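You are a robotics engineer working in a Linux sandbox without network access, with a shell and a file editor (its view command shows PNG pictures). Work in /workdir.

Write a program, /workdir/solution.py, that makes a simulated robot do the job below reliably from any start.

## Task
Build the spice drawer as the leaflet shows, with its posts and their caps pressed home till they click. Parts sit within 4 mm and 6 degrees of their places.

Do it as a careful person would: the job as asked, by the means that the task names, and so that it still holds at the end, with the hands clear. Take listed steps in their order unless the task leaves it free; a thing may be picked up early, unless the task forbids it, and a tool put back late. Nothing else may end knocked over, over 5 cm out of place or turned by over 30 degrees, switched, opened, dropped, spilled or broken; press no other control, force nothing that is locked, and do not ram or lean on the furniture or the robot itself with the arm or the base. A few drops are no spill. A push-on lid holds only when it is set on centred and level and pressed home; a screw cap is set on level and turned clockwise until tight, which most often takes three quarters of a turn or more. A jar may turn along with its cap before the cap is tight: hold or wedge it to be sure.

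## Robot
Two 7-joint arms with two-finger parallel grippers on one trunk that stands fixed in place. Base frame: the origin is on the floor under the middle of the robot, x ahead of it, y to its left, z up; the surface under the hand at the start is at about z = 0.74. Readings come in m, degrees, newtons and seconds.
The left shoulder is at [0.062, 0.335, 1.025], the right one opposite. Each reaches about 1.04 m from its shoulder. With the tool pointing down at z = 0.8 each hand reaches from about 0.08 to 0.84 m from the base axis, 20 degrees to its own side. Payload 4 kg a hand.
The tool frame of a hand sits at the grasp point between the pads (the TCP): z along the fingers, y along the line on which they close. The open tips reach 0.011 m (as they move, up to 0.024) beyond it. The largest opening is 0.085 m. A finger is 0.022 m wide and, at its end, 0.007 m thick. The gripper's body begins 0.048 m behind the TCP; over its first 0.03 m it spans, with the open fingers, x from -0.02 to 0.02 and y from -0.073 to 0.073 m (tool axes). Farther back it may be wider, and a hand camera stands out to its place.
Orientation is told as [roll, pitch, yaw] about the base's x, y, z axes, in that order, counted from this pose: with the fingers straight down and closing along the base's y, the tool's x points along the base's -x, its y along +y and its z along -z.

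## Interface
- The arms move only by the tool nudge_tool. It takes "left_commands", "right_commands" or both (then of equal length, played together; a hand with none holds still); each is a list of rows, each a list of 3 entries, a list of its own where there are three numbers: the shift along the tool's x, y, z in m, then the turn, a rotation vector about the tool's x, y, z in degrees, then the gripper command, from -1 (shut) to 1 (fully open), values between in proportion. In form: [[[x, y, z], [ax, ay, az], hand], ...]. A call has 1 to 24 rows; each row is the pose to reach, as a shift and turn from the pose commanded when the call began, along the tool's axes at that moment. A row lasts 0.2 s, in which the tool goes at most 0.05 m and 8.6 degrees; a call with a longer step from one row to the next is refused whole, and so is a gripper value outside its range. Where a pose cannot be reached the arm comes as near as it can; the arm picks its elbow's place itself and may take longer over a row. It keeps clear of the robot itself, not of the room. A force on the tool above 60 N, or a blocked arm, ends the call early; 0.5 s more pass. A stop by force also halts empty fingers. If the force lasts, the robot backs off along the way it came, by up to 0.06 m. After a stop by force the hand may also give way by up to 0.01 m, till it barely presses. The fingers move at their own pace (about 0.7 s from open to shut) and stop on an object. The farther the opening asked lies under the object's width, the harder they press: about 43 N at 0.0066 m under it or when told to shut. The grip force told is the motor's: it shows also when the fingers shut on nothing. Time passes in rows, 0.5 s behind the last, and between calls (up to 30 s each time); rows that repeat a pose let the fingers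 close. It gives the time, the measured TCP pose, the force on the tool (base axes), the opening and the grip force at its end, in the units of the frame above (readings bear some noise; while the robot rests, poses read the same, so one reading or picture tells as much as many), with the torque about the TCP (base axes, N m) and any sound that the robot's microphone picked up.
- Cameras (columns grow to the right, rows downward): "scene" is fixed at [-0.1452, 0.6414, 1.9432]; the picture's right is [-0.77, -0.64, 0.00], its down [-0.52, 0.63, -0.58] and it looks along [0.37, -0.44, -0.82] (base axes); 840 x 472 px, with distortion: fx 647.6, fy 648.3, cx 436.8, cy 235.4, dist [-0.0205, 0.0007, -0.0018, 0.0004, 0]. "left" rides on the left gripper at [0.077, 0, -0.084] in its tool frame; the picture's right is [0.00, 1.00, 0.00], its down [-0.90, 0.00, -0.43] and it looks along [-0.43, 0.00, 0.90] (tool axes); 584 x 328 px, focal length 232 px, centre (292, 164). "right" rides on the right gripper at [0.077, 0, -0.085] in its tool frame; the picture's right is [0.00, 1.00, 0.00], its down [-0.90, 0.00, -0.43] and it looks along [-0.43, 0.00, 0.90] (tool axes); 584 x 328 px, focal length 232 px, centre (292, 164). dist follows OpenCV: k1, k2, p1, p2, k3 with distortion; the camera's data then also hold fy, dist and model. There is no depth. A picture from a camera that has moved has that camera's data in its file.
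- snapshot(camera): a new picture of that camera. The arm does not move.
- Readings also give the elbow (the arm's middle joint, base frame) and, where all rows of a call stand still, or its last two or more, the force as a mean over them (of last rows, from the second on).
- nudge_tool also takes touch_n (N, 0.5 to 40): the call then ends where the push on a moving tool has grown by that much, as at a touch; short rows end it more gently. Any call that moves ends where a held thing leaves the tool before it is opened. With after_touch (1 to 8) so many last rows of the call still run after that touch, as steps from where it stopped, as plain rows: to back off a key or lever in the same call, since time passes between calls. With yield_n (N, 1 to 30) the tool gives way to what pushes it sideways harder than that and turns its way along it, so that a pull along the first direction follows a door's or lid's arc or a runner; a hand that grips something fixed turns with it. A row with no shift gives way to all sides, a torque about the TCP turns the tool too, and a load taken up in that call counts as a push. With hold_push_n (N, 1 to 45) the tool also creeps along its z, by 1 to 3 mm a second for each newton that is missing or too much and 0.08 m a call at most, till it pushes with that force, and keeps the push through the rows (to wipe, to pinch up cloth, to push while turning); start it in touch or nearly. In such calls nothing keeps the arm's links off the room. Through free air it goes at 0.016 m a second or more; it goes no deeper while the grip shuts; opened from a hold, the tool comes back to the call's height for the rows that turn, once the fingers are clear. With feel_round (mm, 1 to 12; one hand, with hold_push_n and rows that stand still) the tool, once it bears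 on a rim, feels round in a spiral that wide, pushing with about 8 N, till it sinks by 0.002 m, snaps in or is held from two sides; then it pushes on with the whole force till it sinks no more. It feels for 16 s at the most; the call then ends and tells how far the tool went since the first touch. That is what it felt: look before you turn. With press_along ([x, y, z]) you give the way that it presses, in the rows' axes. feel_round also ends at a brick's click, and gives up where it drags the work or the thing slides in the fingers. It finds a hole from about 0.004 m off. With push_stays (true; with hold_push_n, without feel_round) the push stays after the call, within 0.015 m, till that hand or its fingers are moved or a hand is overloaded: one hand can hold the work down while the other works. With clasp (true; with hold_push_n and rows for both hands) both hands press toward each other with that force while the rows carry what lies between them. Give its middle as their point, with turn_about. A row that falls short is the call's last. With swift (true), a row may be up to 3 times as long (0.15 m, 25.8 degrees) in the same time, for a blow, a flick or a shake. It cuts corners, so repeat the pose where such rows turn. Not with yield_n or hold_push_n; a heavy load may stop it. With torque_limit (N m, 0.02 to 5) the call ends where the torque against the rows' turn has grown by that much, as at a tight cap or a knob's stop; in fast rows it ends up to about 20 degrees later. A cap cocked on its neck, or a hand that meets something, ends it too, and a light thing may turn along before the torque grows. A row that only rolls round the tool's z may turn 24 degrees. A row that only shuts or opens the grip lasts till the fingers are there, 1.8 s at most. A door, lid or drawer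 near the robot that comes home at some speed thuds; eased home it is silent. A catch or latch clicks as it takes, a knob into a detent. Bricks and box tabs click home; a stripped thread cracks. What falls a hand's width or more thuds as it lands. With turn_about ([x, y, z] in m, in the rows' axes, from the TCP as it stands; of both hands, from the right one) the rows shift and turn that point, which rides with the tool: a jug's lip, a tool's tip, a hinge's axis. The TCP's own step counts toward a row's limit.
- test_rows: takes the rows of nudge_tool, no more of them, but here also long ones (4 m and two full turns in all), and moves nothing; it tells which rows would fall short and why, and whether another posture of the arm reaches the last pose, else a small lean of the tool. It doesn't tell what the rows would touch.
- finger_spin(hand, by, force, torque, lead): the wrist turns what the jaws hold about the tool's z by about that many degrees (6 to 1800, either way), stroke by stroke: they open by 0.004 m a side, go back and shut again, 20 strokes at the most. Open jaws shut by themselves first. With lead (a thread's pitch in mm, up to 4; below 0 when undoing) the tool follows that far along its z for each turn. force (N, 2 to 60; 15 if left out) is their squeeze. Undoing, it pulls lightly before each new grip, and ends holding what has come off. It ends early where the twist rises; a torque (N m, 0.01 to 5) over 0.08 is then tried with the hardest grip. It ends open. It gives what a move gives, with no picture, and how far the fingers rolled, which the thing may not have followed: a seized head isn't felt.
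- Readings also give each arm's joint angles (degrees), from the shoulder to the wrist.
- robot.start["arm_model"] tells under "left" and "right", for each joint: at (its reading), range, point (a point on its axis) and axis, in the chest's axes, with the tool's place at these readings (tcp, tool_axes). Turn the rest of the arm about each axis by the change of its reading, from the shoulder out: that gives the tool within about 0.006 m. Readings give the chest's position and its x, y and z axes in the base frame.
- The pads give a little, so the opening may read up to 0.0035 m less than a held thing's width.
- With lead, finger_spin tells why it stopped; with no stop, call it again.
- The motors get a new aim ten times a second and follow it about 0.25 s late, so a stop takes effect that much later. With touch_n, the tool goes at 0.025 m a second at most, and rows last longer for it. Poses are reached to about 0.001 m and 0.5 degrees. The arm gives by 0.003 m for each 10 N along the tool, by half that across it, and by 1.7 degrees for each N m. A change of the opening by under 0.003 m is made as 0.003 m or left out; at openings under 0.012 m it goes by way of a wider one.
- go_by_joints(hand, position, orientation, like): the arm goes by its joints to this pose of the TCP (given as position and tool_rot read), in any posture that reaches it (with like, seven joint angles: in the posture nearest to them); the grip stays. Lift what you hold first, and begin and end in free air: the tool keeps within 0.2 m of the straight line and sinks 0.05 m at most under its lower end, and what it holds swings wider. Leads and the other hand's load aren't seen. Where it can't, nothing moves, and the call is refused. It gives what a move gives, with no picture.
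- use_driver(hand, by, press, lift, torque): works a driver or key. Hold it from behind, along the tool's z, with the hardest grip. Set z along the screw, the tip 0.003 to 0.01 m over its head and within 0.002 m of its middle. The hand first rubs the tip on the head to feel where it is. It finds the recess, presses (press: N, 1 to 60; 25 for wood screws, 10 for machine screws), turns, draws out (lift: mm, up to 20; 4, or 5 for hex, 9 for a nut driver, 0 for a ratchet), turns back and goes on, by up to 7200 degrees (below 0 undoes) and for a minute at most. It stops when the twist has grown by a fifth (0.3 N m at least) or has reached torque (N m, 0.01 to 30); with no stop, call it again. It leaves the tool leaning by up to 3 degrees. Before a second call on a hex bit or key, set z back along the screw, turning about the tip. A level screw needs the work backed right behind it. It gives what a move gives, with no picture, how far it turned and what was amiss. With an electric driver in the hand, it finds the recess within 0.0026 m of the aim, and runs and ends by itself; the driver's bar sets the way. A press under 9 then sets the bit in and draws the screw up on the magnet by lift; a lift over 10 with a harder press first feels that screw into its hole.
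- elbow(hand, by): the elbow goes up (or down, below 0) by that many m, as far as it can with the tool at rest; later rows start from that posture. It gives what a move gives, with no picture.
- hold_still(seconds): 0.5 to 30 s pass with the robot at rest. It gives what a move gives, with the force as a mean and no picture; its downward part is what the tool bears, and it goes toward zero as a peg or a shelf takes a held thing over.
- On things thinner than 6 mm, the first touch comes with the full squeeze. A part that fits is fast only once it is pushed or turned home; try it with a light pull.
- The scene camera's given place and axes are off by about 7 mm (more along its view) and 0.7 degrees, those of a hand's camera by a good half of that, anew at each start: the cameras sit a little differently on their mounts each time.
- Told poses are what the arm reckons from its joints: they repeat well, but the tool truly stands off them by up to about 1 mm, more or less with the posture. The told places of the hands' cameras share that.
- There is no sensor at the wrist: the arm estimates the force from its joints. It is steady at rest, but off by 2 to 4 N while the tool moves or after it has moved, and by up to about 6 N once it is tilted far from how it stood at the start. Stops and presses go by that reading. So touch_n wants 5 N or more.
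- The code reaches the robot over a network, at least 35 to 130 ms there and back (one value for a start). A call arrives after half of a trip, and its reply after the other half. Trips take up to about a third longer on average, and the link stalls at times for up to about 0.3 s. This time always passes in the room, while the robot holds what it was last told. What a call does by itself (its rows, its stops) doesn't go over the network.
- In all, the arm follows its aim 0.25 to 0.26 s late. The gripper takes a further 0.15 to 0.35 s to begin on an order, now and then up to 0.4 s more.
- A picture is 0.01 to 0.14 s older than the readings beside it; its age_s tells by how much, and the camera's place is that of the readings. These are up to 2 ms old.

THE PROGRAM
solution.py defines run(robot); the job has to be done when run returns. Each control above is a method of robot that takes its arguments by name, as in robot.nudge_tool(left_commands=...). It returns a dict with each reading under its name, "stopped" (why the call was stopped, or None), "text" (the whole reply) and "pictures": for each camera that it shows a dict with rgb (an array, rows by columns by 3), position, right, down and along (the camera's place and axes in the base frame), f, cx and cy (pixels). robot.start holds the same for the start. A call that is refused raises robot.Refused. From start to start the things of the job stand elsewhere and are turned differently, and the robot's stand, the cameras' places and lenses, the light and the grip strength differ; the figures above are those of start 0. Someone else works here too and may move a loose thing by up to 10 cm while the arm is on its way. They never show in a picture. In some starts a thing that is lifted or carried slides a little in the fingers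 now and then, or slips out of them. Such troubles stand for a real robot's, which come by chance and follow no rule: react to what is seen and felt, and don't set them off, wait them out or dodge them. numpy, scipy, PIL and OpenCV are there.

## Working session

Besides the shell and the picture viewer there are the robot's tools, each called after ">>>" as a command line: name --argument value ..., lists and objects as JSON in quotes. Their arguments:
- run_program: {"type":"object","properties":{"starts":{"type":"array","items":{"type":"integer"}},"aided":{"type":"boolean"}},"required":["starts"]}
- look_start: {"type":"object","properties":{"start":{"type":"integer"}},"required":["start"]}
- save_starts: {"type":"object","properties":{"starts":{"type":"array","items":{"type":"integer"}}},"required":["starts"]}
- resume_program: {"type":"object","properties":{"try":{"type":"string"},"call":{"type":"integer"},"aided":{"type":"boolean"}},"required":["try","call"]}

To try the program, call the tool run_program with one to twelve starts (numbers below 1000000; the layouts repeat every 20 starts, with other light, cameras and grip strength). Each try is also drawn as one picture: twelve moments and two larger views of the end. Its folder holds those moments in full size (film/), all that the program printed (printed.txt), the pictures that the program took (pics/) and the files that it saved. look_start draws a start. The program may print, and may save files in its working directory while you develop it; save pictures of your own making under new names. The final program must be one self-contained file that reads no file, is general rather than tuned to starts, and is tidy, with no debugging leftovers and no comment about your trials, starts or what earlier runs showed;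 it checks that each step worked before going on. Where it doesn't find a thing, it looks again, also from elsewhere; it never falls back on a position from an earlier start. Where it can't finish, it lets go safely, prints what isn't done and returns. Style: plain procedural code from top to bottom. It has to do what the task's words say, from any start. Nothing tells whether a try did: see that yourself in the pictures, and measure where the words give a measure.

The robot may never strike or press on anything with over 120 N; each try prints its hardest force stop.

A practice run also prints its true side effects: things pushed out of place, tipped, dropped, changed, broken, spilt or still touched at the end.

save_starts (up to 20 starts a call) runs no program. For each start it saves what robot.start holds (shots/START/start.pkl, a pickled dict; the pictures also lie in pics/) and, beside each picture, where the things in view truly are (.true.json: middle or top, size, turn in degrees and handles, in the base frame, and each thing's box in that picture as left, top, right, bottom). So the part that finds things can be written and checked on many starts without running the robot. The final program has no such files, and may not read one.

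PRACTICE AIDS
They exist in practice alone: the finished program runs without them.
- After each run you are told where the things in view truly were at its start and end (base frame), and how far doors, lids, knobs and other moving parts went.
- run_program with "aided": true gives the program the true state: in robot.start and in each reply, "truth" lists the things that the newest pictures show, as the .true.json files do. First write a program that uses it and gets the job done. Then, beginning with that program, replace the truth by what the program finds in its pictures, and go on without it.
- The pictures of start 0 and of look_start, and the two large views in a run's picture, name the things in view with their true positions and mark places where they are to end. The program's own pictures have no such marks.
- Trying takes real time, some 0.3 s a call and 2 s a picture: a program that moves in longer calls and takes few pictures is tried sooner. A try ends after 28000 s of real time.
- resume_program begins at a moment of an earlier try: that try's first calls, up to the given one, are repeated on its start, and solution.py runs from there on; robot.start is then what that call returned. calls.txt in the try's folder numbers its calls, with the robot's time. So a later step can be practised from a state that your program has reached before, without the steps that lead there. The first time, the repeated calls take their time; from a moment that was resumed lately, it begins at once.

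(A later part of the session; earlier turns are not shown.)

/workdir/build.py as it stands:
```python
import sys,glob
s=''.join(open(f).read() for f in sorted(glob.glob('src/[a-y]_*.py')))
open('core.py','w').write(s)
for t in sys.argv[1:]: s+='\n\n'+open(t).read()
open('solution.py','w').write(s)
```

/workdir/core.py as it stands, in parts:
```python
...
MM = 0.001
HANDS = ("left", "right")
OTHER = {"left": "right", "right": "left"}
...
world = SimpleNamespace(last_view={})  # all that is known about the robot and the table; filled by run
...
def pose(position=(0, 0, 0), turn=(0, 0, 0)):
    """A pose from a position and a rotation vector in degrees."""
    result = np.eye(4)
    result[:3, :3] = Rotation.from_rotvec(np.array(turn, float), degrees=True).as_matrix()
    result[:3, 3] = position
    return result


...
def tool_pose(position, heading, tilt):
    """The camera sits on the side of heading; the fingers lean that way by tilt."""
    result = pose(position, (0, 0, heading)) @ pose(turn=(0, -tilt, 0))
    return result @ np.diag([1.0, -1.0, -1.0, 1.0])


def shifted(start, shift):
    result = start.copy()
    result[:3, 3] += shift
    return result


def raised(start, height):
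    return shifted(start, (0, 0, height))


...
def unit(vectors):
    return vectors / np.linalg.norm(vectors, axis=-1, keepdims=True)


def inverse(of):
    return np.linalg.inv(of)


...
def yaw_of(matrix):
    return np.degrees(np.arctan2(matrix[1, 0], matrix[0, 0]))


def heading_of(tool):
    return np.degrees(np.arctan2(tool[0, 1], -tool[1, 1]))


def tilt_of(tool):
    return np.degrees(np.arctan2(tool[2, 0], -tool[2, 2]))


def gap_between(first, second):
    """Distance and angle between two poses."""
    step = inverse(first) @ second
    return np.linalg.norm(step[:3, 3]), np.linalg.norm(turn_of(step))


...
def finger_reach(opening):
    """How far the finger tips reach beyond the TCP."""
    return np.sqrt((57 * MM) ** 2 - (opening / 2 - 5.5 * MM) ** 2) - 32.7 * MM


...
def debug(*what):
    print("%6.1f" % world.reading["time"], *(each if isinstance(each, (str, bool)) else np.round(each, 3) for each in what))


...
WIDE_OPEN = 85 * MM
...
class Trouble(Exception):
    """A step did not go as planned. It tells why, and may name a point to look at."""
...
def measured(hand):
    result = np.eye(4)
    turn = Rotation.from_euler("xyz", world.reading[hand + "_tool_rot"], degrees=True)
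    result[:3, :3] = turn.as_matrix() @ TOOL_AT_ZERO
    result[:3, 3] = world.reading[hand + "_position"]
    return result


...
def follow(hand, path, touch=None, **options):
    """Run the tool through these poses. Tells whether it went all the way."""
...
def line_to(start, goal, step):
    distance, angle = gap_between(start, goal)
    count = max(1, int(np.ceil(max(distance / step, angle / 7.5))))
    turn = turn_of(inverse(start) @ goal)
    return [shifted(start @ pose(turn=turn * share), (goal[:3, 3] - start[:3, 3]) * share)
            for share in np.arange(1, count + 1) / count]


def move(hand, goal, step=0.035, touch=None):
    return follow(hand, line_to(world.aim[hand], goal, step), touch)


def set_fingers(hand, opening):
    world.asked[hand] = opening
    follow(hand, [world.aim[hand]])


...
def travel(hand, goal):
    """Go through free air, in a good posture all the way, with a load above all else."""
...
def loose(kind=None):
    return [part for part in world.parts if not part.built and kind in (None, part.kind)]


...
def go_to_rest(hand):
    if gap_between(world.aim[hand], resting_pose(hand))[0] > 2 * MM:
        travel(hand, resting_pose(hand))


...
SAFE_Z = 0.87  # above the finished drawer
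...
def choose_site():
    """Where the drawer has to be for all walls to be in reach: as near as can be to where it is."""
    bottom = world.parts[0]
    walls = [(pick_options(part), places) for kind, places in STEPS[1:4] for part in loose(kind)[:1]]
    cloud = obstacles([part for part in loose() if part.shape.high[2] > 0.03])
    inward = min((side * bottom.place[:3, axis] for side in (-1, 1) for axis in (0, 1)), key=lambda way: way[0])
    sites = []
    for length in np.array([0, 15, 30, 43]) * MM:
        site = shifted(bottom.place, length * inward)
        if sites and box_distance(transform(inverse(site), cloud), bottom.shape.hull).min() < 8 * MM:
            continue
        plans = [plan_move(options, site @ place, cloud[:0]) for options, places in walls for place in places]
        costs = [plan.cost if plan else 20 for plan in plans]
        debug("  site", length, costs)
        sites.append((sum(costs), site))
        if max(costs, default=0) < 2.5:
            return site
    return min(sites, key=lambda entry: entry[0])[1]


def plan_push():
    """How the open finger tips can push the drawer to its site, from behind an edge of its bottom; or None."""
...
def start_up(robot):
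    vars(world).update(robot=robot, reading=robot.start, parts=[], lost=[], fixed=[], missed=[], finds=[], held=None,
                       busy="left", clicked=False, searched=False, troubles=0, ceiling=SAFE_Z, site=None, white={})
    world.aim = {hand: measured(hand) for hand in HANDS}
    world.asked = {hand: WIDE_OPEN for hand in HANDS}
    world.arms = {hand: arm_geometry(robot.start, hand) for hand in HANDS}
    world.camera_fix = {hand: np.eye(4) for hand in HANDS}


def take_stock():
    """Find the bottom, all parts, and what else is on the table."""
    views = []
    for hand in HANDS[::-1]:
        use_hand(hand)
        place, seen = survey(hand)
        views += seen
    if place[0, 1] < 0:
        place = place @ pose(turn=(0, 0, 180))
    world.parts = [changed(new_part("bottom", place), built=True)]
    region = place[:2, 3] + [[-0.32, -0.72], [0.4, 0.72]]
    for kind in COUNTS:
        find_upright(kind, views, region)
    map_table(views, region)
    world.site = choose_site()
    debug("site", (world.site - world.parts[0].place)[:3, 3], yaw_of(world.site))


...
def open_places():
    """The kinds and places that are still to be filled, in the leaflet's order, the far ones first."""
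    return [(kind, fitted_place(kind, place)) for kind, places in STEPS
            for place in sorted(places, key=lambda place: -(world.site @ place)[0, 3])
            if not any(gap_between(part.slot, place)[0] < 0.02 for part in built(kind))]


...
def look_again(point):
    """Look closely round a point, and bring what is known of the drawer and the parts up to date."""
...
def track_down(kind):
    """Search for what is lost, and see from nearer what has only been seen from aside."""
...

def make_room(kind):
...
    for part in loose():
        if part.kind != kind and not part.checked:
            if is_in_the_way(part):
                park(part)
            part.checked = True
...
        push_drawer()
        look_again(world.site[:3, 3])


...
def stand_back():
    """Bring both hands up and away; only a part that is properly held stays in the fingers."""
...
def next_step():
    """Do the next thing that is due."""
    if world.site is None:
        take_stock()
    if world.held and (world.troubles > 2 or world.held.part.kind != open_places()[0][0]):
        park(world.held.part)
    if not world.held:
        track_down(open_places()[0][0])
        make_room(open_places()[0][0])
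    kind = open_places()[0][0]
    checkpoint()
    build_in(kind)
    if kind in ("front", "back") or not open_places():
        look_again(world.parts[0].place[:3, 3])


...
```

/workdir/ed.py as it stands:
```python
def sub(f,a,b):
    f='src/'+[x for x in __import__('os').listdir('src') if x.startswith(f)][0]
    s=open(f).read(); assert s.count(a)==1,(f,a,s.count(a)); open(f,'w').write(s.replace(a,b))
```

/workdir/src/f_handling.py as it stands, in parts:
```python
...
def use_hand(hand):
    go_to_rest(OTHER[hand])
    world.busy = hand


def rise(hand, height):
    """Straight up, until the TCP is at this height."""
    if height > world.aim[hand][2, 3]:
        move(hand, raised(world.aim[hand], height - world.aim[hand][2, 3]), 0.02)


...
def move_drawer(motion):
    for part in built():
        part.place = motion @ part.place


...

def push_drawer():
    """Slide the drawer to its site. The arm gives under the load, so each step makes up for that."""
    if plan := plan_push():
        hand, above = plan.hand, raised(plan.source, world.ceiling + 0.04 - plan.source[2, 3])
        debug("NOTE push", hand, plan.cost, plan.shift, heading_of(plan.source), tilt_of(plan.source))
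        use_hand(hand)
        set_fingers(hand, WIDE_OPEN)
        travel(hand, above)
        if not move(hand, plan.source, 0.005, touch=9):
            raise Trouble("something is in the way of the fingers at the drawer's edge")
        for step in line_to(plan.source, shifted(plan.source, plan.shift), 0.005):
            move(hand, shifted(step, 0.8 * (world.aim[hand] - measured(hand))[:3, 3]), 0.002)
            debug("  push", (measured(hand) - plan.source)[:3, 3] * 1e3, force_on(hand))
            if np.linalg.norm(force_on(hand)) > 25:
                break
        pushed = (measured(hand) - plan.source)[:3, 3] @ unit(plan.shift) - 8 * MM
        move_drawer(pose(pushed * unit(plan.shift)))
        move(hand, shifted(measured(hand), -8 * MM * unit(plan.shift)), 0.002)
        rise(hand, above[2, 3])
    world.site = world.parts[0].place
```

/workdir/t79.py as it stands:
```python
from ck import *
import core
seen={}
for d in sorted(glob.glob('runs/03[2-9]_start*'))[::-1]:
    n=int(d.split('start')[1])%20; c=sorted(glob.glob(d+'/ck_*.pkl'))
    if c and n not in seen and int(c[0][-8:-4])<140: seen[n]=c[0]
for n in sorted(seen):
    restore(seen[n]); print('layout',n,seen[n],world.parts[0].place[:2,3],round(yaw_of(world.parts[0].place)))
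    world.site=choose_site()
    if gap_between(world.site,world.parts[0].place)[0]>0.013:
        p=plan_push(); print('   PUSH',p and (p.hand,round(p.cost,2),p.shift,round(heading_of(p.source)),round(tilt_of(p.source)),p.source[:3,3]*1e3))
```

```bash
cd /workdir; grep -E "push|NOTE|bottom|!!|TROUBLE" runs/053_start358/debug.txt | cut -c1-200; echo; tail -28 runs/053_start358/replies.txt | cut -c1-220; echo; grep -E "push" runs/053_start365/debug.txt runs/053_start366/debug.txt | cut -c1-200; cat i0.txt
```

```text
  14.1 bottom 0.994 [0.69 0.   0.76] 89.948
  88.0 bottom 0.962 [ 0.69 -0.    0.76] 89.948
 254.8 NOTE push right 2.652 [-0.02 -0.   -0.  ] -179.987 -25.0
 288.0   push [-4.23 -0.53  0.19] [ 0.5  0.5 -1.2]
 289.2   push [-8.23 -0.03  0.39] [ 3.5  0.1 -1. ]
 290.4   push [-12.13   0.57   2.79] [4.8 0.2 0.1]
 291.7   push [-15.83   0.07   4.09] [6.  0.1 4.4]
 293.1   push [-20.93  -0.23   4.69] [7.9 0.4 6.2]
   !! 125 295.5 None ['heard: thud, thud, thud']
    refit_drawer(views, bottom.place)
    refit_drawer(views, bottom.place, drawer_guess(views))

107 250.9 nudge left [0.4849, 0.1797, 0.7739] [-0.2, -0.1, 1.5] [0.13, 0.02, 0.05] 0.0144 42.3 [-10  45 -29 108  12  27  68] stopped in row 4 (left hand): the force on the tool changed by as much as was asked; the comman
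108 251.6 nudge left [0.485, 0.1798, 0.774] [-0.1, -0.1, 1.5] [0.13, 0.03, 0.04] 0.0144 43.2 [-10  45 -29 108  12  27  68] 
109 252.8 nudge left [0.4851, 0.1798, 0.7741] [-0.2, -0.1, 1.8] [0.11, 0.01, 0.05] 0.03 0.0 [-10  45 -29 108  12  27  68] 
110 254.8 nudge left [0.4852, 0.1801, 0.8996] [-1.1, -0.4, 0.2] [0.17, -0.04, -0.14] 0.03 0.1 [-16  32 -37 102   6  46  70] 
111 265.0 go_by left [0.4075, 0.3404, 0.9901] [-1.2, -0.8, 0.8] [0.21, -0.13, -0.14] 0.03 0.0 [-60  25 -72 104  18  67  82] 
112 267.6 go_by left [0.3297, 0.5002, 1.0799] [-0.2, 0.2, -0.1] [0.06, 0.0, -0.16] 0.03 0.1 [-99  27 -98  97  27  87 108] 
113 268.4 nudge right [0.3298, -0.4999, 1.0795] [-0.2, -0.7, 0.5] [-0.04, 0.08, -0.04] 0.0852 0.1 [-99  27 -98  97  27  87 108] 
114 271.1 go_by right [0.4488, -0.3747, 1.0369] [-0.2, -0.6, 1.5] [-0.07, -0.03, 0.13] 0.0852 0.0 [-56  25 -76  96  31  76 101] 
115 273.9 go_by right [0.5684, -0.2495, 0.9946] [-0.8, 0.6, 0.8] [-0.29, -0.03, 0.09] 0.0852 0.1 [ -9  29 -37  85  30  67 110] 
116 276.3 go_by right [0.6874, -0.1258, 0.953] [-0.7, 0.6, 0.4] [-0.2, 0.02, 0.08] 0.0852 0.1 [ 10  44 -27  64  36  64 120] 
117 279.6 go_by right [0.8067, -0.0001, 0.91] [0.0, -0.6, 0.1] [-0.09, 0.11, 0.14] 0.0852 0.0 [ 23  67 -28  24  40  69 142] 
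118 285.0 nudge right [0.807, -0.0003, 0.7901] [-1.4, -1.0, 0.1] [-0.01, -0.14, 0.1] 0.0852 0.1 [ 21  73 -27  35  44  55 135] 
119 286.8 nudge right [0.8063, -0.0001, 0.7599] [0.5, 0.4, -1.2] [-0.15, 0.04, 0.13] 0.0852 0.0 [ 21  75 -26  36  45  53 133] 
120 288.0 nudge right [0.8025, -0.0007, 0.7605] [0.5, 0.5, -1.2] [-0.26, 0.02, 0.12] 0.0852 0.0 [ 21  74 -26  38  45  52 132] 
121 289.2 nudge right [0.7985, -0.0002, 0.7607] [3.5, 0.1, -1.0] [-0.23, 0.21, 0.07] 0.0852 0.1 [ 21  73 -25  40  45  51 131] 
122 290.4 nudge right [0.7946, 0.0004, 0.7631] [4.8, 0.2, 0.1] [-0.11, 0.02, -0.01] 0.0852 0.0 [ 21  72 -25  41  46  50 130] 
123 291.7 nudge right [0.7909, -0.0001, 0.7644] [6.0, 0.1, 4.4] [-0.07, -0.04, 0.08] 0.0852 0.7 [ 21  71 -25  43  46  49 129] 
124 293.1 nudge right [0.7858, -0.0004, 0.765] [7.9, 0.4, 6.2] [-0.14, -0.07, 0.12] 0.0852 0.8 [ 21  70 -24  46  46  48 127] 
125 295.5 nudge right [0.7934, -0.0009, 0.7652] [-1.1, -0.6, -1.3] [-0.17, -0.17, 0.05] 0.0852 0.0 [ 21  71 -24  43  46  49 129]  heard: thud, thud, thud
126 297.8 nudge right [0.7931, -0.0, 0.9101] [-0.8, 0.2, -0.8] [-0.17, -0.12, 0.13] 0.0852 0.1 [ 21  63 -28  34  42  64 138] 
127 298.6 nudge right [0.7932, -0.0003, 0.9099] [-0.9, 0.2, -0.8] [-0.19, -0.13, 0.13] 0.0852 0.1 [ 21  63 -28  34  42  64 138] 
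128 302.8 go_by right [0.6719, -0.0316, 0.9503] [-1.5, -0.5, -0.2] [-0.11, 0.1, -0.09] 0.0852 0.2 [  6  53 -24  49  -4  70  71] 
130 305.0 go_by right [0.672, -0.1016, 0.9269] [-1.3, -0.7, -0.3] [-0.23, 0.12, -0.31] 0.0852 0.1 [-10  54 -25  63 -27  63  98] 
132 308.7 go_by right [0.7192, -0.0631, 0.9376] [-0.8, 0.0, 0.1] [-0.23, 0.23, 0.02] 0.0852 0.1 [  4  63 -19  31 -14  83  44] 
134 311.9 go_by right [0.683, -0.0095, 0.9482] [-1.0, 0.1, 1.0] [-0.16, -0.18, 0.05] 0.0852 0.1 [ 22  60 -22  28  19  88  -2] 
136 313.8 go_by right [0.6453, 0.0567, 0.9433] [-0.3, 1.0, -0.3] [-0.18, 0.04, 0.05] 0.0852 0.1 [ 33  52 -22  50  40  72 -22] 
138 316.9 go_by right [0.5832, 0.0199, 0.9333] [0.1, 0.2, -1.0] [-0.18, -0.01, -0.03] 0.0852 0.0 [ 25  36 -30  97  74  43 -67] 
140 319.7 go_by right [0.5843, -0.051, 0.9274] [-1.4, 0.2, -1.0] [-0.18, -0.11, -0.08] 0.0852 0.1 [-14  44 -63 115 112  36 -92] 

runs/053_start365/debug.txt: 155.6 NOTE push left 3.149 [-0.05 -0.   -0.  ] -178.108 -30.0
runs/053_start365/debug.txt: 207.4   push [-3.75  0.12  0.47] [ 0.9 -0.6  0.5]
runs/053_start365/debug.txt: 208.8   push [-8.15 -0.38  0.07] [ 2.8 -0.3  0.8]
runs/053_start365/debug.txt: 210.0   push [-12.05   0.12   2.17] [ 4.8 -0.4  1.5]
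runs/053_start365/debug.txt: 211.4   push [-16.15   0.03   3.77] [ 7.4 -0.4  4.9]
runs/053_start365/debug.txt: 212.9   push [-20.25  -0.38   4.77] [ 9.  -1.   6.1]
runs/053_start365/debug.txt: 214.3   push [-24.65  -0.57   5.77] [11.4  0.2  8.9]
runs/053_start365/debug.txt: 215.7   push [-27.65  -0.78   6.47] [14.5 -1.3 12.6]
runs/053_start365/debug.txt: 217.2   push [-36.35  -1.98   2.97] [12.4 -0.4 12.4]
runs/053_start365/debug.txt: 218.2   push [-39.45  -1.68   3.07] [11.1 -0.6 13.8]
runs/053_start365/debug.txt: 219.4   push [-43.65  -1.07   3.37] [11.9 -1.7 13.2]
runs/053_start365/debug.txt: 220.7   push [-50.15  -1.38   1.77] [12.4 -1.3 11.3]
runs/053_start366/debug.txt: 145.4 NOTE push left 2.101 [-0.05  0.01  0.  ] -13.09 20.0
runs/053_start366/debug.txt: 199.8   push [-4.22  1.06 -0.28] [-0.2  1.3  1.3]
runs/053_start366/debug.txt: 200.9   push [-8.12  2.06  0.62] [ 2.5 -0.3  0.2]
runs/053_start366/debug.txt: 202.1   push [-11.22   3.06   2.62] [ 4.2 -0.7  0.4]
runs/053_start366/debug.txt: 203.4   push [-16.22   4.26   4.02] [ 7.6 -1.4  3.9]
runs/053_start366/debug.txt: 204.8   push [-19.82   4.66   3.72] [ 7.5 -0.7  5.2]
runs/053_start366/debug.txt: 206.1   push [-25.82   5.86   2.92] [ 7.6 -2.2  6.8]
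runs/053_start366/debug.txt: 207.3   push [-29.42   6.56   2.22] [ 8.  -2.6  7.1]
runs/053_start366/debug.txt: 208.4   push [-35.12   8.06   1.62] [10.  -2.2  6.3]
runs/053_start366/debug.txt: 209.6   push [-39.42   9.16   1.32] [ 9.9 -1.9  8.3]
runs/053_start366/debug.txt: 210.7   push [-44.52  10.56   0.62] [ 8.  -2.9  6.6]
runs/053_start366/debug.txt: 211.8   push [-49.12  11.46   0.82] [ 6.7 -2.4  5.3]
bash: line 186: setsid: command not found
```

View /workdir/runs/053_start358/film.png

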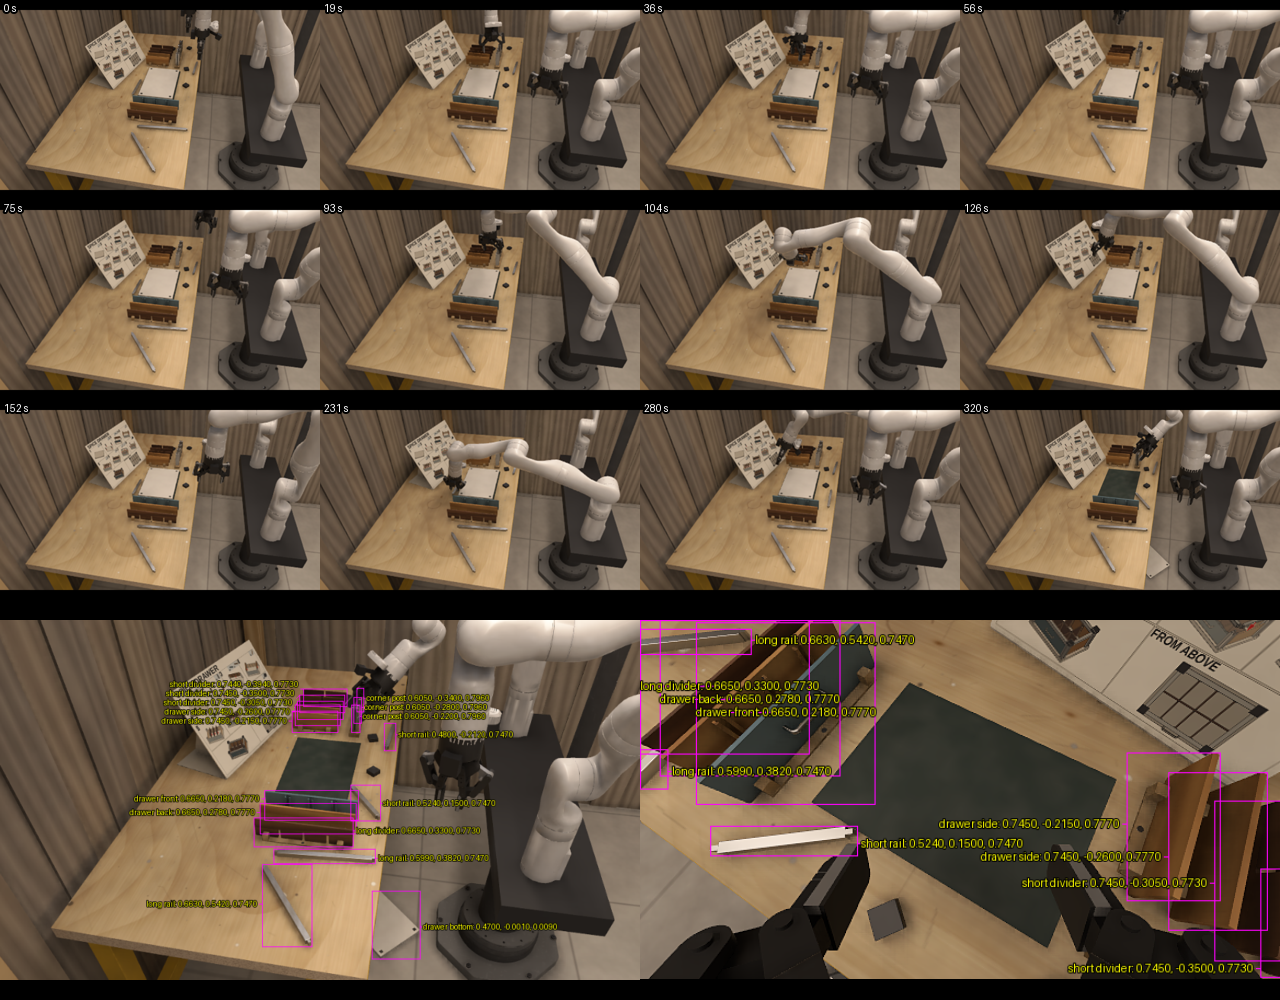

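```bash
cd /workdir
python3 - <<'E'
from ed import sub
sub('e_','''    """Where the drawer has to be for all walls to be in reach: as near as can be to where it is."""''','''    """Where the drawer has to be for all walls to be in reach; it stays where it is unless that gains much."""''')
sub('e_','''        sites.append((sum(costs), site))
        if max(costs, default=0) < 2.5:
            return site
''','''        sites.append((sum(max(cost - 3, 0) for cost in costs) + 4 * (length > 0) + 20 * length, site))
        if max(costs, default=0) < 3:
            break
''')
s=open('src/f_handling.py').read()
i=s.index('def push_drawer():')
s=s[:i]+'''def push_drawer():
    """Slide the drawer to its site in one stroke, which allows for the give of the arm."""
    if plan := plan_push():
        hand, above = plan.hand, raised(plan.source, world.ceiling + 0.04 - plan.source[2, 3])
        debug("NOTE push", hand, plan.cost, plan.shift, heading_of(plan.source), tilt_of(plan.source))
        use_hand(hand)
        set_fingers(hand, WIDE_OPEN)
        travel(hand, above)
        if not move(hand, plan.source, 0.005, touch=9):
            raise Trouble("something is in the way of the fingers at the drawer's edge")
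        end = shifted(plan.source, plan.shift + 10 * MM * unit(plan.shift) - [0, 0, 5 * MM])
        follow(hand, [*line_to(plan.source, end, 0.022), end, *line_to(end, plan.source, 0.022)])
        move_drawer(world.site @ inverse(world.parts[0].place))
        rise(hand, above[2, 3])
    world.site = world.parts[0].place
'''
open('src/f_handling.py','w').write(s)
sub('g_','''ceiling=SAFE_Z, site=None, white={})''','''ceiling=SAFE_Z,
                       site=None, room=None, white={})''')
sub('g_','''    world.site = choose_site()
    debug("site", (world.site - world.parts[0].place)[:3, 3], yaw_of(world.site))
''','')
sub('g_','''-(world.site @ place)[0, 3])''','''-(world.parts[0].place @ place)[0, 3])''')
sub('g_','''def make_room(kind):
    """Park the other kinds of parts that are in the drawer's way, and push it to its site."""
''','''def is_off_site():
    return world.site is None or gap_between(world.site, world.parts[0].place)[0] > 0.013


def make_room(kind):
    """Settle the drawer's site, park the other kinds of parts that are in its way, and push it there."""
    if is_off_site():
        world.site = choose_site()
        debug("site", (world.site - world.parts[0].place)[:3, 3], yaw_of(world.site))
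        for part in loose():
            part.checked = False
''')
sub('g_','''    if gap_between(world.site, world.parts[0].place)[0] > 0.013 and world.troubles < 3:''','''    if is_off_site() and world.troubles < 3:''')
sub('g_','''    if world.site is None:
        take_stock()''','''    if world.room is None:
        take_stock()''')
E
cat > ex11.py <<'E'

def tr():
    r=world.robot.snapshot(camera='scene')
    b=[o for o in r['truth'] if 'bottom' in o['name']]
    return (np.array(b[0]['centre']),b[0]['yaw'],b[0]['tilt']) if b else (np.zeros(3),0,0)
def job():
    global push_drawer,look_again
    take_stock(); push_drawer=lambda:None; look_again=lambda p:None
    make_room('post')
    bottom=world.parts[0]; home=bottom.place
    if not is_off_site(): world.site=shifted(home,[-0.022,0,0])
    site=world.site
    A=plan_push(); bottom.place=site; world.site=home
    global HANDS
    keep=HANDS; HANDS=(OTHER[A.hand],); B=plan_push(); HANDS=keep
    for p in (A,B):
        debug('NOTE',p.hand,p.cost,p.shift*1e3,heading_of(p.source),tilt_of(p.source))
        go_to_rest(p.hand)
    for p in (A,B):
        set_fingers(p.hand,WIDE_OPEN); travel(p.hand,raised(p.source,0.15)); debug(p.hand,str(move(p.hand,p.source,0.005,touch=9)))
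    step=STEP[0]
    for i in range(N):
        s=''
        for p in (A,B):
            end=shifted(p.source,p.shift+(10 if p is A else 4)*MM*unit(p.shift)-[0,0,(5 if p is A else 0)*MM])
            path=[*line_to(p.source,end,step),end,*line_to(end,p.source,0.022)]
            follow(p.hand,path); s+=world.reading['text']
            if p is A and i%8==0: a=tr(); debug('  out',a[0]*1e3,a[1])
        if i%4==0 or 'heard' in s:
            t=tr(); debug(i,t[0]*1e3,t[1],t[2],str('heard' in s))
            if np.abs(t[0][:2]-home[:2,3]).max()>0.02 or 'heard' in s: debug('NOTE EVENT',i); break
    else: debug('NOTE none in',N)
N=60; STEP=[0.022]
E
python3 build.py dbg.py ex11.py; python3 t79.py | grep -B5 PUSH
```

```text
layout 5 runs/039_start345/ck_0088.pkl [0.66 0.02] -178
   0.0   site 0.0 [ 0.83  1.   20.    0.31]
   0.0   site 0.015 [0.82 0.99 4.53 0.31]
   0.0   site 0.03 [0.82 0.99 3.98 0.31]
   0.0   site 0.043 [0.82 0.93 2.41 0.31]
   PUSH ('left', np.float64(3.15), array([-0.05, -0.  , -0.  ]), -178, -30, array([831.03,  21.78, 760.73]))
layout 6 runs/039_start346/ck_0088.pkl [0.68 0.06] -103
   0.0   site 0.0 [ 0.57 20.    1.18  0.09]
   0.0   site 0.015 [ 0.57 20.    1.18  0.09]
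   0.0   site 0.03 [0.57 8.67 1.18 0.09]
   0.0   site 0.043 [0.57 1.75 1.18 0.09]
   PUSH ('left', np.float64(2.1), array([-0.05,  0.01,  0.  ]), -13, 20, array([796.59,  32.87, 759.78]))
```

>>> run_program --starts '[365,358,366]' --aided true

```text
start 365: the program ran to its end; ended at 331 s after 162 calls; force stops 0; side effects: none; picture: runs/054_start365/film.png
truly, at the start (base frame, m): drawer bottom middle [0.659, 0.016, 0.751], turned 2.0 degrees; drawer front middle [0.615, 0.168, 0.777], turned 0.0 degrees; drawer back middle [0.615, 0.228, 0.777], turned -180.0 degrees; drawer side middle [0.695, -0.265, 0.777], turned 0.0 degrees; long rail middle [0.615, 0.335, 0.747], turned 0.0 degrees; short rail middle [0.451, 0.202, 0.747], turned -94.0 degrees; drawer side middle [0.695, -0.31, 0.777], turned 0.0 degrees; long rail middle [0.655, 0.472, 0.747], turned 1.0 degrees; short rail middle [0.439, -0.182, 0.747], turned -83.0 degrees; short divider middle [0.695, -0.355, 0.773], turned 0.0 degrees; short divider middle [0.695, -0.4, 0.773], turned 0.0 degrees; short divider middle [0.695, -0.445, 0.773], turned 0.0 degrees; long divider middle [0.615, 0.28, 0.773], turned 0.0 degrees; corner post middle [0.555, -0.27, 0.796], turned -90.0 degrees; corner post middle [0.555, -0.33, 0.796], turned -90.0 degrees; corner post middle [0.555, -0.39, 0.796], turned -90.0 degrees
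truly, at the end (base frame, m): drawer bottom middle [0.66, -0.017, 0.751], turned 1.0 degrees; drawer front middle [0.615, 0.168, 0.777], turned 0.0 degrees; drawer back middle [0.615, 0.228, 0.777], turned -180.0 degrees; drawer side middle [0.695, -0.265, 0.777], turned 0.0 degrees; long rail middle [0.615, 0.335, 0.747], turned 0.0 degrees; short rail middle [0.451, 0.202, 0.747], turned -94.0 degrees; drawer side middle [0.695, -0.31, 0.777], turned 0.0 degrees; long rail middle [0.655, 0.472, 0.747], turned 1.0 degrees; short rail middle [0.439, -0.182, 0.747], turned -83.0 degrees; short divider middle [0.695, -0.355, 0.773], turned 0.0 degrees; short divider middle [0.695, -0.4, 0.773], turned 0.0 degrees; short divider middle [0.695, -0.445, 0.773], turned 0.0 degrees; long divider middle [0.615, 0.28, 0.773], turned 0.0 degrees; corner post middle [0.555, -0.27, 0.796], turned -90.0 degrees; corner post middle [0.555, -0.33, 0.796], turned -90.0 degrees; corner post middle [0.555, -0.45, 0.796], turned -90.0 degrees
DONE 1

start 358: the program ran to its end; ended at 200 s after 96 calls; force stops 0; side effects: none; picture: runs/054_start358/film.png
truly, at the start (base frame, m): drawer bottom middle [0.685, 0.0, 0.751], turned -90.0 degrees; drawer front middle [0.665, 0.218, 0.777], turned 0.0 degrees; drawer back middle [0.665, 0.278, 0.777], turned -180.0 degrees; drawer side middle [0.745, -0.215, 0.777], turned 0.0 degrees; long rail middle [0.599, 0.382, 0.747], turned -176.0 degrees; short rail middle [0.818, 0.066, 0.747], turned 86.0 degrees; drawer side middle [0.745, -0.26, 0.777], turned 0.0 degrees; long rail middle [0.663, 0.542, 0.747], turned 129.0 degrees; short rail middle [0.48, -0.212, 0.747], turned 85.0 degrees; short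 divider middle [0.745, -0.305, 0.773], turned 0.0 degrees; short divider middle [0.745, -0.35, 0.773], turned 0.0 degrees; short divider middle [0.744, -0.394, 0.773], turned 0.0 degrees; long divider middle [0.665, 0.33, 0.773], turned 0.0 degrees; corner post middle [0.605, -0.22, 0.796], turned -90.0 degrees; corner post middle [0.605, -0.28, 0.796], turned -90.0 degrees; corner post middle [0.605, -0.34, 0.796], turned -90.0 degrees
truly, at the end (base frame, m): drawer bottom middle [0.685, 0.0, 0.751], turned -90.0 degrees; drawer front middle [0.665, 0.218, 0.777], turned 0.0 degrees; drawer back middle [0.665, 0.278, 0.777], turned -180.0 degrees; drawer side middle [0.745, -0.215, 0.777], turned 0.0 degrees; long rail middle [0.599, 0.382, 0.747], turned -176.0 degrees; short rail middle [0.842, -0.018, 0.747], turned 87.0 degrees; drawer side middle [0.745, -0.26, 0.777], turned 0.0 degrees; long rail middle [0.663, 0.542, 0.747], turned 129.0 degrees; short rail middle [0.48, -0.212, 0.747], turned 85.0 degrees; short divider middle [0.745, -0.305, 0.773], turned 0.0 degrees; short divider middle [0.745, -0.35, 0.773], turned 0.0 degrees; short divider middle [0.744, -0.394, 0.773], turned 0.0 degrees; long divider middle [0.665, 0.33, 0.773], turned 0.0 degrees; corner post middle [0.605, -0.22, 0.796], turned -90.0 degrees; corner post middle [0.605, -0.28, 0.796], turned -90.0 degrees; corner post middle [0.605, -0.34, 0.796], turned -90.0 degrees
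FAILED Trouble('the short rail is not where it was', array([0.82, 0.07, 0.75])) 1

start 366: the program ran to its end; ended at 206 s after 99 calls; force stops 0; side effects: none; picture: runs/054_start366/film.png
truly, at the start (base frame, m): drawer bottom middle [0.679, 0.061, 0.751], turned 77.0 degrees; drawer front middle [0.615, 0.267, 0.777], turned 0.0 degrees; drawer back middle [0.615, 0.328, 0.777], turned -180.0 degrees; drawer side middle [0.69, -0.141, 0.773], turned 3.0 degrees; long rail middle [0.632, 0.435, 0.747], turned 1.0 degrees; short rail middle [0.45, 0.139, 0.747], turned 83.0 degrees; drawer side middle [0.695, -0.21, 0.777], turned 0.0 degrees; long rail middle [0.538, 0.594, 0.747], turned -54.0 degrees; short rail middle [0.474, -0.053, 0.747], turned -89.0 degrees; short divider middle [0.695, -0.255, 0.773], turned 0.0 degrees; short divider middle [0.695, -0.3, 0.773], turned 0.0 degrees; short divider middle [0.787, -0.368, 0.769], turned 21.0 degrees; long divider middle [0.615, 0.38, 0.773], turned 0.0 degrees; corner post middle [0.555, -0.17, 0.796], turned -90.0 degrees; corner post middle [0.555, -0.23, 0.796], turned -90.0 degrees; corner post middle [0.555, -0.29, 0.796], turned -90.0 degrees
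truly, at the end (base frame, m): drawer bottom middle [0.679, 0.061, 0.751], turned 77.0 degrees; drawer front middle [0.615, 0.267, 0.777], turned 0.0 degrees; drawer back middle [0.615, 0.328, 0.777], turned -180.0 degrees; drawer side middle [0.69, -0.141, 0.773], turned 3.0 degrees; long rail middle [0.632, 0.435, 0.747], turned 1.0 degrees; short rail middle [0.45, 0.139, 0.747], turned 83.0 degrees; drawer side middle [0.695, -0.21, 0.777], turned 0.0 degrees; long rail middle [0.538, 0.594, 0.747], turned -54.0 degrees; short rail middle [0.474, -0.053, 0.747], turned -89.0 degrees; long divider middle [0.615, 0.38, 0.773], turned 0.0 degrees; corner post middle [0.555, -0.17, 0.796], turned -90.0 degrees; corner post middle [0.555, -0.23, 0.796], turned -90.0 degrees; corner post middle [0.555, -0.29, 0.796], turned -90.0 degrees; corner post middle [0.555, -0.35, 0.796], turned -90.0 degrees; post cap middle [0.473, -0.185, 0.747], turned 23.0 degrees; post cap middle [0.451, -0.473, 0.747], turned -75.0 degrees
FAILED Trouble('a place is out of reach') 1
```

```bash
cd /workdir && for s in 365 366; do awk '$1>140' runs/054_start$s/debug.txt | grep -v -E "^ *(post|front|back|side|long|short|cap)" | grep -v -E "^ *[0-9.]+ (post|front|back|side|long|short|cap)" | cut -c1-160 | tail -32; done; tail -8 runs/054_start366/replies.txt | cut -c1-250
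```

```text
 157.3 left 0.988 [0.66 0.02 0.76] 1.885 [-1.21 -2.04 -0.2 ]
 157.3   site 0.0 [ 0.83  1.   20.    0.31]
 157.3   site 0.015 [0.82 0.99 4.59 0.31]
 157.3   site 0.03 [0.82 0.99 3.96 0.31]
 157.3   site 0.043 [0.82 0.94 2.4  0.31]
 157.3 site [-0.04 -0.   -0.  ] -178.115
 157.3 NOTE left 3.149 [-50.97  -1.68  -0.  ] -178.115 -30.0
 157.3 NOTE right 0.007 [50.97  1.68  0.  ] 1.885 0.0
 205.5 left True
 224.6 right True
 226.6   out [614.  15. 751.] 2.0
 228.8 0 [659.  16. 751.] 2.0 0 False
 246.3 4 [660.  15. 751.] 2.0 0 False
 260.9   out [613.  13. 751.] 2.0
 263.0 8 [660.  14. 751.] 2.0 0 False
 280.1 12 [659.  11. 751.] 2.0 0 False
 294.6   out [617.   3. 751.] 2.0
 296.7 16 [659.   4. 751.] 2.0 0 False
 313.6 20 [660.  -4. 751.] 1.0 0 False
 328.3   out [618. -18. 751.] 2.0
 330.4 24 [660. -17. 751.] 1.0 0 False
 330.4 NOTE EVENT 24
 146.2 left 0.986 [0.68 0.06 0.76] 76.914 [ 0.26 -2.43  2.14]
 146.2   site 0.0 [ 0.57 20.    1.24  0.09]
 146.2   site 0.015 [ 0.57 20.    1.24  0.09]
 146.2   site 0.03 [0.57 8.66 1.24 0.09]
 146.2   site 0.043 [0.57 1.75 1.24 0.09]
 146.2 site [-0.04  0.01  0.  ] -103.086
 146.2 NOTE left 2.101 [-49.68  11.55   0.  ] -13.086 20.0
 146.2 NOTE right 0.007 [ 49.68 -11.55  -0.  ] -13.086 0.0
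 194.2 left True
Traceback (most recent call last):
  File "solution.py", line 2318, in run
    start_up(Proxy(robot)); job()
                            ~~~^^
  File "solution.py", line 2351, in job
    set_fingers(p.hand,WIDE_OPEN); travel(p.hand,raised(p.source,0.15)); debug(p.hand,str(move(p.hand,p.source,0.005,touch=9)))
                                   ~~~~~~^^^^^^^^^^^^^^^^^^^^^^^^^^^^^^
  File "solution.py", line 448, in travel
    raise Trouble("a place is out of reach")
<run_path>.Trouble: a place is out of reach
92 192.2 nudge left [0.7967, 0.0337, 0.7936] [0.3, 0.3, 1.9] [0.11, 0.18, 0.12] 0.0853 0.0 [ 17  69 -19  39  26  54 -20] 
93 194.2 nudge left [0.797, 0.0334, 0.7601] [-0.8, 1.1, 2.2] [-0.06, 0.11, 0.04] 0.0853 0.1 [ 17  72 -18  39  26  51 -21] 
94 194.9 nudge right [0.3301, -0.4999, 1.08] [0.3, 2.6, -0.3] [-0.38, -0.09, -0.08] 0.0853 0.1 [-99  27 -98  97  27  87 108] 
95 198.3 go_by right [0.3775, -0.3504, 1.0363] [-0.8, 1.1, 0.9] [-0.09, -0.17, -0.01] 0.0853 0.1 [-70  21 -88 104  22  76  56] 
96 201.7 go_by right [0.4244, -0.2011, 0.9934] [0.8, 1.9, 0.6] [0.05, 0.06, 0.11] 0.0853 0.0 [-26  26 -65  99  25  70   3] 
97 204.3 go_by right [0.4719, -0.0513, 0.9492] [-0.7, 0.7, 0.7] [-0.09, -0.17, 0.01] 0.0853 0.1 [ 14  34 -32  83  18  68 -31] 
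97 go_by_joints REFUSED it found no way there; nothing moved right [0.52 0.1  0.91] [ 33.  52. -25.  54.  20.  77. -67.]
98 205.7 nudge right [0.4997, 0.0392, 0.9235] [0.3, 1.6, 0.6] [-0.07, -0.06, 0.1] 0.0853 0.1 [ 27  44 -24  67  17  71 -52] 
```

```bash
cd /workdir && cat > ex11.py <<'E'

def tr():
    r=world.robot.snapshot(camera='scene')
    b=[o for o in r['truth'] if 'bottom' in o['name']]
    return (np.array(b[0]['centre']),b[0]['yaw'],b[0]['tilt']) if b else (np.zeros(3),0,0)
def job():
    global push_drawer,HANDS
    take_stock(); push_drawer=lambda:None
    for _ in range(4):
        try: track_down('post'); make_room('post'); break
        except Trouble as t: stand_back(); look_again(t.args[1] if len(t.args)>1 else measured(world.busy)[:3,3])
    bottom=world.parts[0]; home=bottom.place
    if not is_off_site(): world.site=shifted(home,[-0.022,0,0])
    site=world.site
    A=plan_push(); n=unit(A.shift); hd=np.degrees(np.arctan2(n[1],n[0]))
    half=abs((inverse(home)[:3,:3]@n))@bottom.shape.high
    near=site[:3,3]+n*(half+0.019); near[2]=0.746+0.011*np.sin(np.radians(15))
    B=SimpleNamespace(hand=OTHER[A.hand],source=tool_pose(near,hd,-15)@pose((0,0,-finger_reach(WIDE_OPEN))),shift=-A.shift)
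    for p in (A,B):
        debug('NOTE',p.hand,p.shift*1e3,heading_of(p.source),tilt_of(p.source))
        go_to_rest(p.hand)
    for p in (A,B):
        set_fingers(p.hand,WIDE_OPEN); travel(p.hand,raised(p.source,0.15)); debug(p.hand,str(move(p.hand,p.source,0.005,touch=9)))
    for step,N in STEP:
      for i in range(N):
        s=''
        for p in (A,B):
            end=shifted(p.source,p.shift+(8 if p is A else 5)*MM*unit(p.shift)-[0,0,(5 if p is A else 0)*MM])
            path=[*line_to(p.source,end,step),end,*line_to(end,p.source,step)]
            follow(p.hand,path); s+=world.reading['text']
            if p is A and i%16==0: a=tr(); debug('  out',a[0]*1e3,a[1])
        if i%4==0 or 'heard' in s:
            t=tr(); debug(step,i,t[0]*1e3,t[1],t[2],str('heard' in s))
            if np.abs(t[0][:2]-home[:2,3]).max()>0.025 or 'heard' in s: debug('NOTE EVENT',step,i); return
      debug('NOTE none in',step,N)
STEP=[(0.022,50),(0.0015,30)]
E
python3 build.py dbg.py ex11.py
```

```text
(no output)
```

>>> run_program --starts '[358,378,398,366]' --aided true

```text
start 358: the program ran to its end; ended at 476 s after 241 calls; force stops 0; side effects: none; picture: runs/055_start358/film.png
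truly, at the start (base frame, m): drawer bottom middle [0.685, 0.0, 0.751], turned -90.0 degrees; drawer front middle [0.665, 0.218, 0.777], turned 0.0 degrees; drawer back middle [0.665, 0.278, 0.777], turned -180.0 degrees; drawer side middle [0.745, -0.215, 0.777], turned 0.0 degrees; long rail middle [0.599, 0.382, 0.747], turned -176.0 degrees; short rail middle [0.818, 0.066, 0.747], turned 86.0 degrees; drawer side middle [0.745, -0.26, 0.777], turned 0.0 degrees; long rail middle [0.663, 0.542, 0.747], turned 129.0 degrees; short rail middle [0.48, -0.212, 0.747], turned 85.0 degrees; short divider middle [0.745, -0.305, 0.773], turned 0.0 degrees; short divider middle [0.745, -0.35, 0.773], turned 0.0 degrees; short divider middle [0.744, -0.394, 0.773], turned 0.0 degrees; long divider middle [0.665, 0.33, 0.773], turned 0.0 degrees; corner post middle [0.605, -0.22, 0.796], turned -90.0 degrees; corner post middle [0.605, -0.28, 0.796], turned -90.0 degrees; corner post middle [0.605, -0.34, 0.796], turned -90.0 degrees
truly, at the end (base frame, m): drawer bottom middle [0.685, -0.03, 0.751], turned -90.0 degrees; drawer front middle [0.665, 0.218, 0.777], turned 0.0 degrees; drawer back middle [0.665, 0.278, 0.777], turned -180.0 degrees; drawer side middle [0.745, -0.215, 0.777], turned 0.0 degrees; long rail middle [0.599, 0.382, 0.747], turned -176.0 degrees; short rail middle [0.484, 0.159, 0.747], turned 91.0 degrees; drawer side middle [0.745, -0.26, 0.777], turned 0.0 degrees; long rail middle [0.663, 0.542, 0.747], turned 129.0 degrees; short rail middle [0.48, -0.212, 0.747], turned 85.0 degrees; short divider middle [0.745, -0.305, 0.773], turned 0.0 degrees; short divider middle [0.745, -0.35, 0.773], turned 0.0 degrees; short divider middle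 [0.744, -0.394, 0.773], turned 0.0 degrees; long divider middle [0.665, 0.33, 0.773], turned 0.0 degrees; corner post middle [0.605, -0.22, 0.796], turned -90.0 degrees; corner post middle [0.605, -0.28, 0.796], turned -90.0 degrees; corner post middle [0.605, -0.34, 0.796], turned -90.0 degrees
DONE 1

start 378: the program ran to its end; ended at 337 s after 174 calls; force stops 1, the hardest at 60 N; side effects: none; picture: runs/055_start378/film.png
truly, at the start (base frame, m): drawer bottom middle [0.685, 0.0, 0.751], turned -90.0 degrees; drawer front middle [0.665, 0.218, 0.777], turned 0.0 degrees; drawer back middle [0.665, 0.278, 0.777], turned -180.0 degrees; drawer side middle [0.745, -0.215, 0.777], turned 0.0 degrees; long rail middle [0.599, 0.382, 0.747], turned -176.0 degrees; short rail middle [0.818, 0.066, 0.747], turned 86.0 degrees; drawer side middle [0.745, -0.26, 0.777], turned 0.0 degrees; long rail middle [0.663, 0.542, 0.747], turned 129.0 degrees; short rail middle [0.48, -0.212, 0.747], turned 85.0 degrees; short divider middle [0.745, -0.305, 0.773], turned 0.0 degrees; short divider middle [0.745, -0.35, 0.773], turned 0.0 degrees; short divider middle [0.744, -0.394, 0.773], turned 0.0 degrees; long divider middle [0.665, 0.33, 0.773], turned 0.0 degrees; corner post middle [0.605, -0.22, 0.796], turned -90.0 degrees; corner post middle [0.605, -0.28, 0.796], turned -90.0 degrees; corner post middle [0.605, -0.34, 0.796], turned -90.0 degrees
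truly, at the end (base frame, m): drawer bottom middle [0.686, 0.027, 0.751], turned -90.0 degrees; drawer front middle [0.665, 0.218, 0.777], turned 0.0 degrees; drawer back middle [0.665, 0.278, 0.777], turned -180.0 degrees; drawer side middle [0.745, -0.215, 0.777], turned 0.0 degrees; long rail middle [0.599, 0.382, 0.747], turned -176.0 degrees; short rail middle [0.483, 0.121, 0.747], turned 88.0 degrees; drawer side middle [0.745, -0.26, 0.777], turned 0.0 degrees; long rail middle [0.663, 0.542, 0.747], turned 129.0 degrees; short divider middle [0.745, -0.305, 0.773], turned 0.0 degrees; short divider middle [0.745, -0.35, 0.773], turned 0.0 degrees; short divider middle [0.744, -0.394, 0.773], turned 0.0 degrees; long divider middle [0.665, 0.33, 0.773], turned 0.0 degrees; corner post middle [0.605, -0.22, 0.796], turned -90.0 degrees; corner post middle [0.605, -0.28, 0.796], turned -90.0 degrees; post cap middle [0.521, -0.003, 0.747], turned 53.0 degrees; leaflet middle [0.996, -0.118, 0.873], turned -105.0 degrees
DONE 1

start 398: the program ran to its end; ended at 337 s after 173 calls; force stops 0; side effects: none; picture: runs/055_start398/film.png
truly, at the start (base frame, m): drawer bottom middle [0.685, 0.0, 0.751], turned -90.0 degrees; drawer front middle [0.665, 0.218, 0.777], turned 0.0 degrees; drawer back middle [0.665, 0.278, 0.777], turned -180.0 degrees; drawer side middle [0.745, -0.215, 0.777], turned 0.0 degrees; long rail middle [0.599, 0.382, 0.747], turned -176.0 degrees; short rail middle [0.818, 0.066, 0.747], turned 86.0 degrees; drawer side middle [0.745, -0.26, 0.777], turned 0.0 degrees; long rail middle [0.663, 0.542, 0.747], turned 129.0 degrees; short rail middle [0.48, -0.212, 0.747], turned 85.0 degrees; short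 divider middle [0.745, -0.305, 0.773], turned 0.0 degrees; short divider middle [0.745, -0.35, 0.773], turned 0.0 degrees; short divider middle [0.744, -0.394, 0.773], turned 0.0 degrees; long divider middle [0.665, 0.33, 0.773], turned 0.0 degrees; corner post middle [0.605, -0.22, 0.796], turned -90.0 degrees; corner post middle [0.605, -0.28, 0.796], turned -90.0 degrees; corner post middle [0.605, -0.34, 0.796], turned -90.0 degrees
truly, at the end (base frame, m): drawer bottom middle [0.686, 0.026, 0.751], turned -90.0 degrees; drawer front middle [0.665, 0.218, 0.777], turned 0.0 degrees; drawer back middle [0.665, 0.278, 0.777], turned -180.0 degrees; drawer side middle [0.745, -0.215, 0.777], turned 0.0 degrees; long rail middle [0.599, 0.382, 0.747], turned -176.0 degrees; short rail middle [0.483, 0.12, 0.747], turned 89.0 degrees; drawer side middle [0.745, -0.26, 0.777], turned 0.0 degrees; long rail middle [0.663, 0.542, 0.747], turned 129.0 degrees; short divider middle [0.745, -0.305, 0.773], turned 0.0 degrees; short divider middle [0.745, -0.35, 0.773], turned 0.0 degrees; short divider middle [0.744, -0.394, 0.773], turned 0.0 degrees; long divider middle [0.665, 0.33, 0.773], turned 0.0 degrees; corner post middle [0.605, -0.22, 0.796], turned -90.0 degrees; corner post middle [0.605, -0.28, 0.796], turned -90.0 degrees; post cap middle [0.521, -0.003, 0.747], turned 53.0 degrees; leaflet middle [0.996, -0.118, 0.873], turned -105.0 degrees
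DONE 1

start 366: the program ran to its end; ended at 249 s after 123 calls; force stops 0; side effects: none; picture: runs/055_start366/film.png
truly, at the start (base frame, m): drawer bottom middle [0.679, 0.061, 0.751], turned 77.0 degrees; drawer front middle [0.615, 0.267, 0.777], turned 0.0 degrees; drawer back middle [0.615, 0.328, 0.777], turned -180.0 degrees; drawer side middle [0.69, -0.141, 0.773], turned 3.0 degrees; long rail middle [0.632, 0.435, 0.747], turned 1.0 degrees; short rail middle [0.45, 0.139, 0.747], turned 83.0 degrees; drawer side middle [0.695, -0.21, 0.777], turned 0.0 degrees; long rail middle [0.538, 0.594, 0.747], turned -54.0 degrees; short rail middle [0.474, -0.053, 0.747], turned -89.0 degrees; short divider middle [0.695, -0.255, 0.773], turned 0.0 degrees; short divider middle [0.695, -0.3, 0.773], turned 0.0 degrees; short divider middle [0.787, -0.368, 0.769], turned 21.0 degrees; long divider middle [0.615, 0.38, 0.773], turned 0.0 degrees; corner post middle [0.555, -0.17, 0.796], turned -90.0 degrees; corner post middle [0.555, -0.23, 0.796], turned -90.0 degrees; corner post middle [0.555, -0.29, 0.796], turned -90.0 degrees
truly, at the end (base frame, m): drawer bottom middle [0.679, 0.061, 0.751], turned 77.0 degrees; drawer front middle [0.615, 0.267, 0.777], turned 0.0 degrees; drawer back middle [0.615, 0.328, 0.777], turned -180.0 degrees; drawer side middle [0.69, -0.141, 0.773], turned 3.0 degrees; long rail middle [0.632, 0.435, 0.747], turned 1.0 degrees; short rail middle [0.45, 0.139, 0.747], turned 83.0 degrees; drawer side middle [0.695, -0.21, 0.777], turned 0.0 degrees; long rail middle [0.538, 0.594, 0.747], turned -54.0 degrees; short rail middle [0.474, -0.053, 0.747], turned -89.0 degrees; short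 divider middle [0.695, -0.255, 0.773], turned 0.0 degrees; short divider middle [0.695, -0.3, 0.773], turned 0.0 degrees; short divider middle [0.787, -0.368, 0.769], turned 21.0 degrees; long divider middle [0.615, 0.38, 0.773], turned 0.0 degrees; corner post middle [0.555, -0.17, 0.796], turned -90.0 degrees; corner post middle [0.555, -0.23, 0.796], turned -90.0 degrees; corner post middle [0.555, -0.29, 0.796], turned -90.0 degrees
FAILED Trouble('a place is out of reach') 1
```

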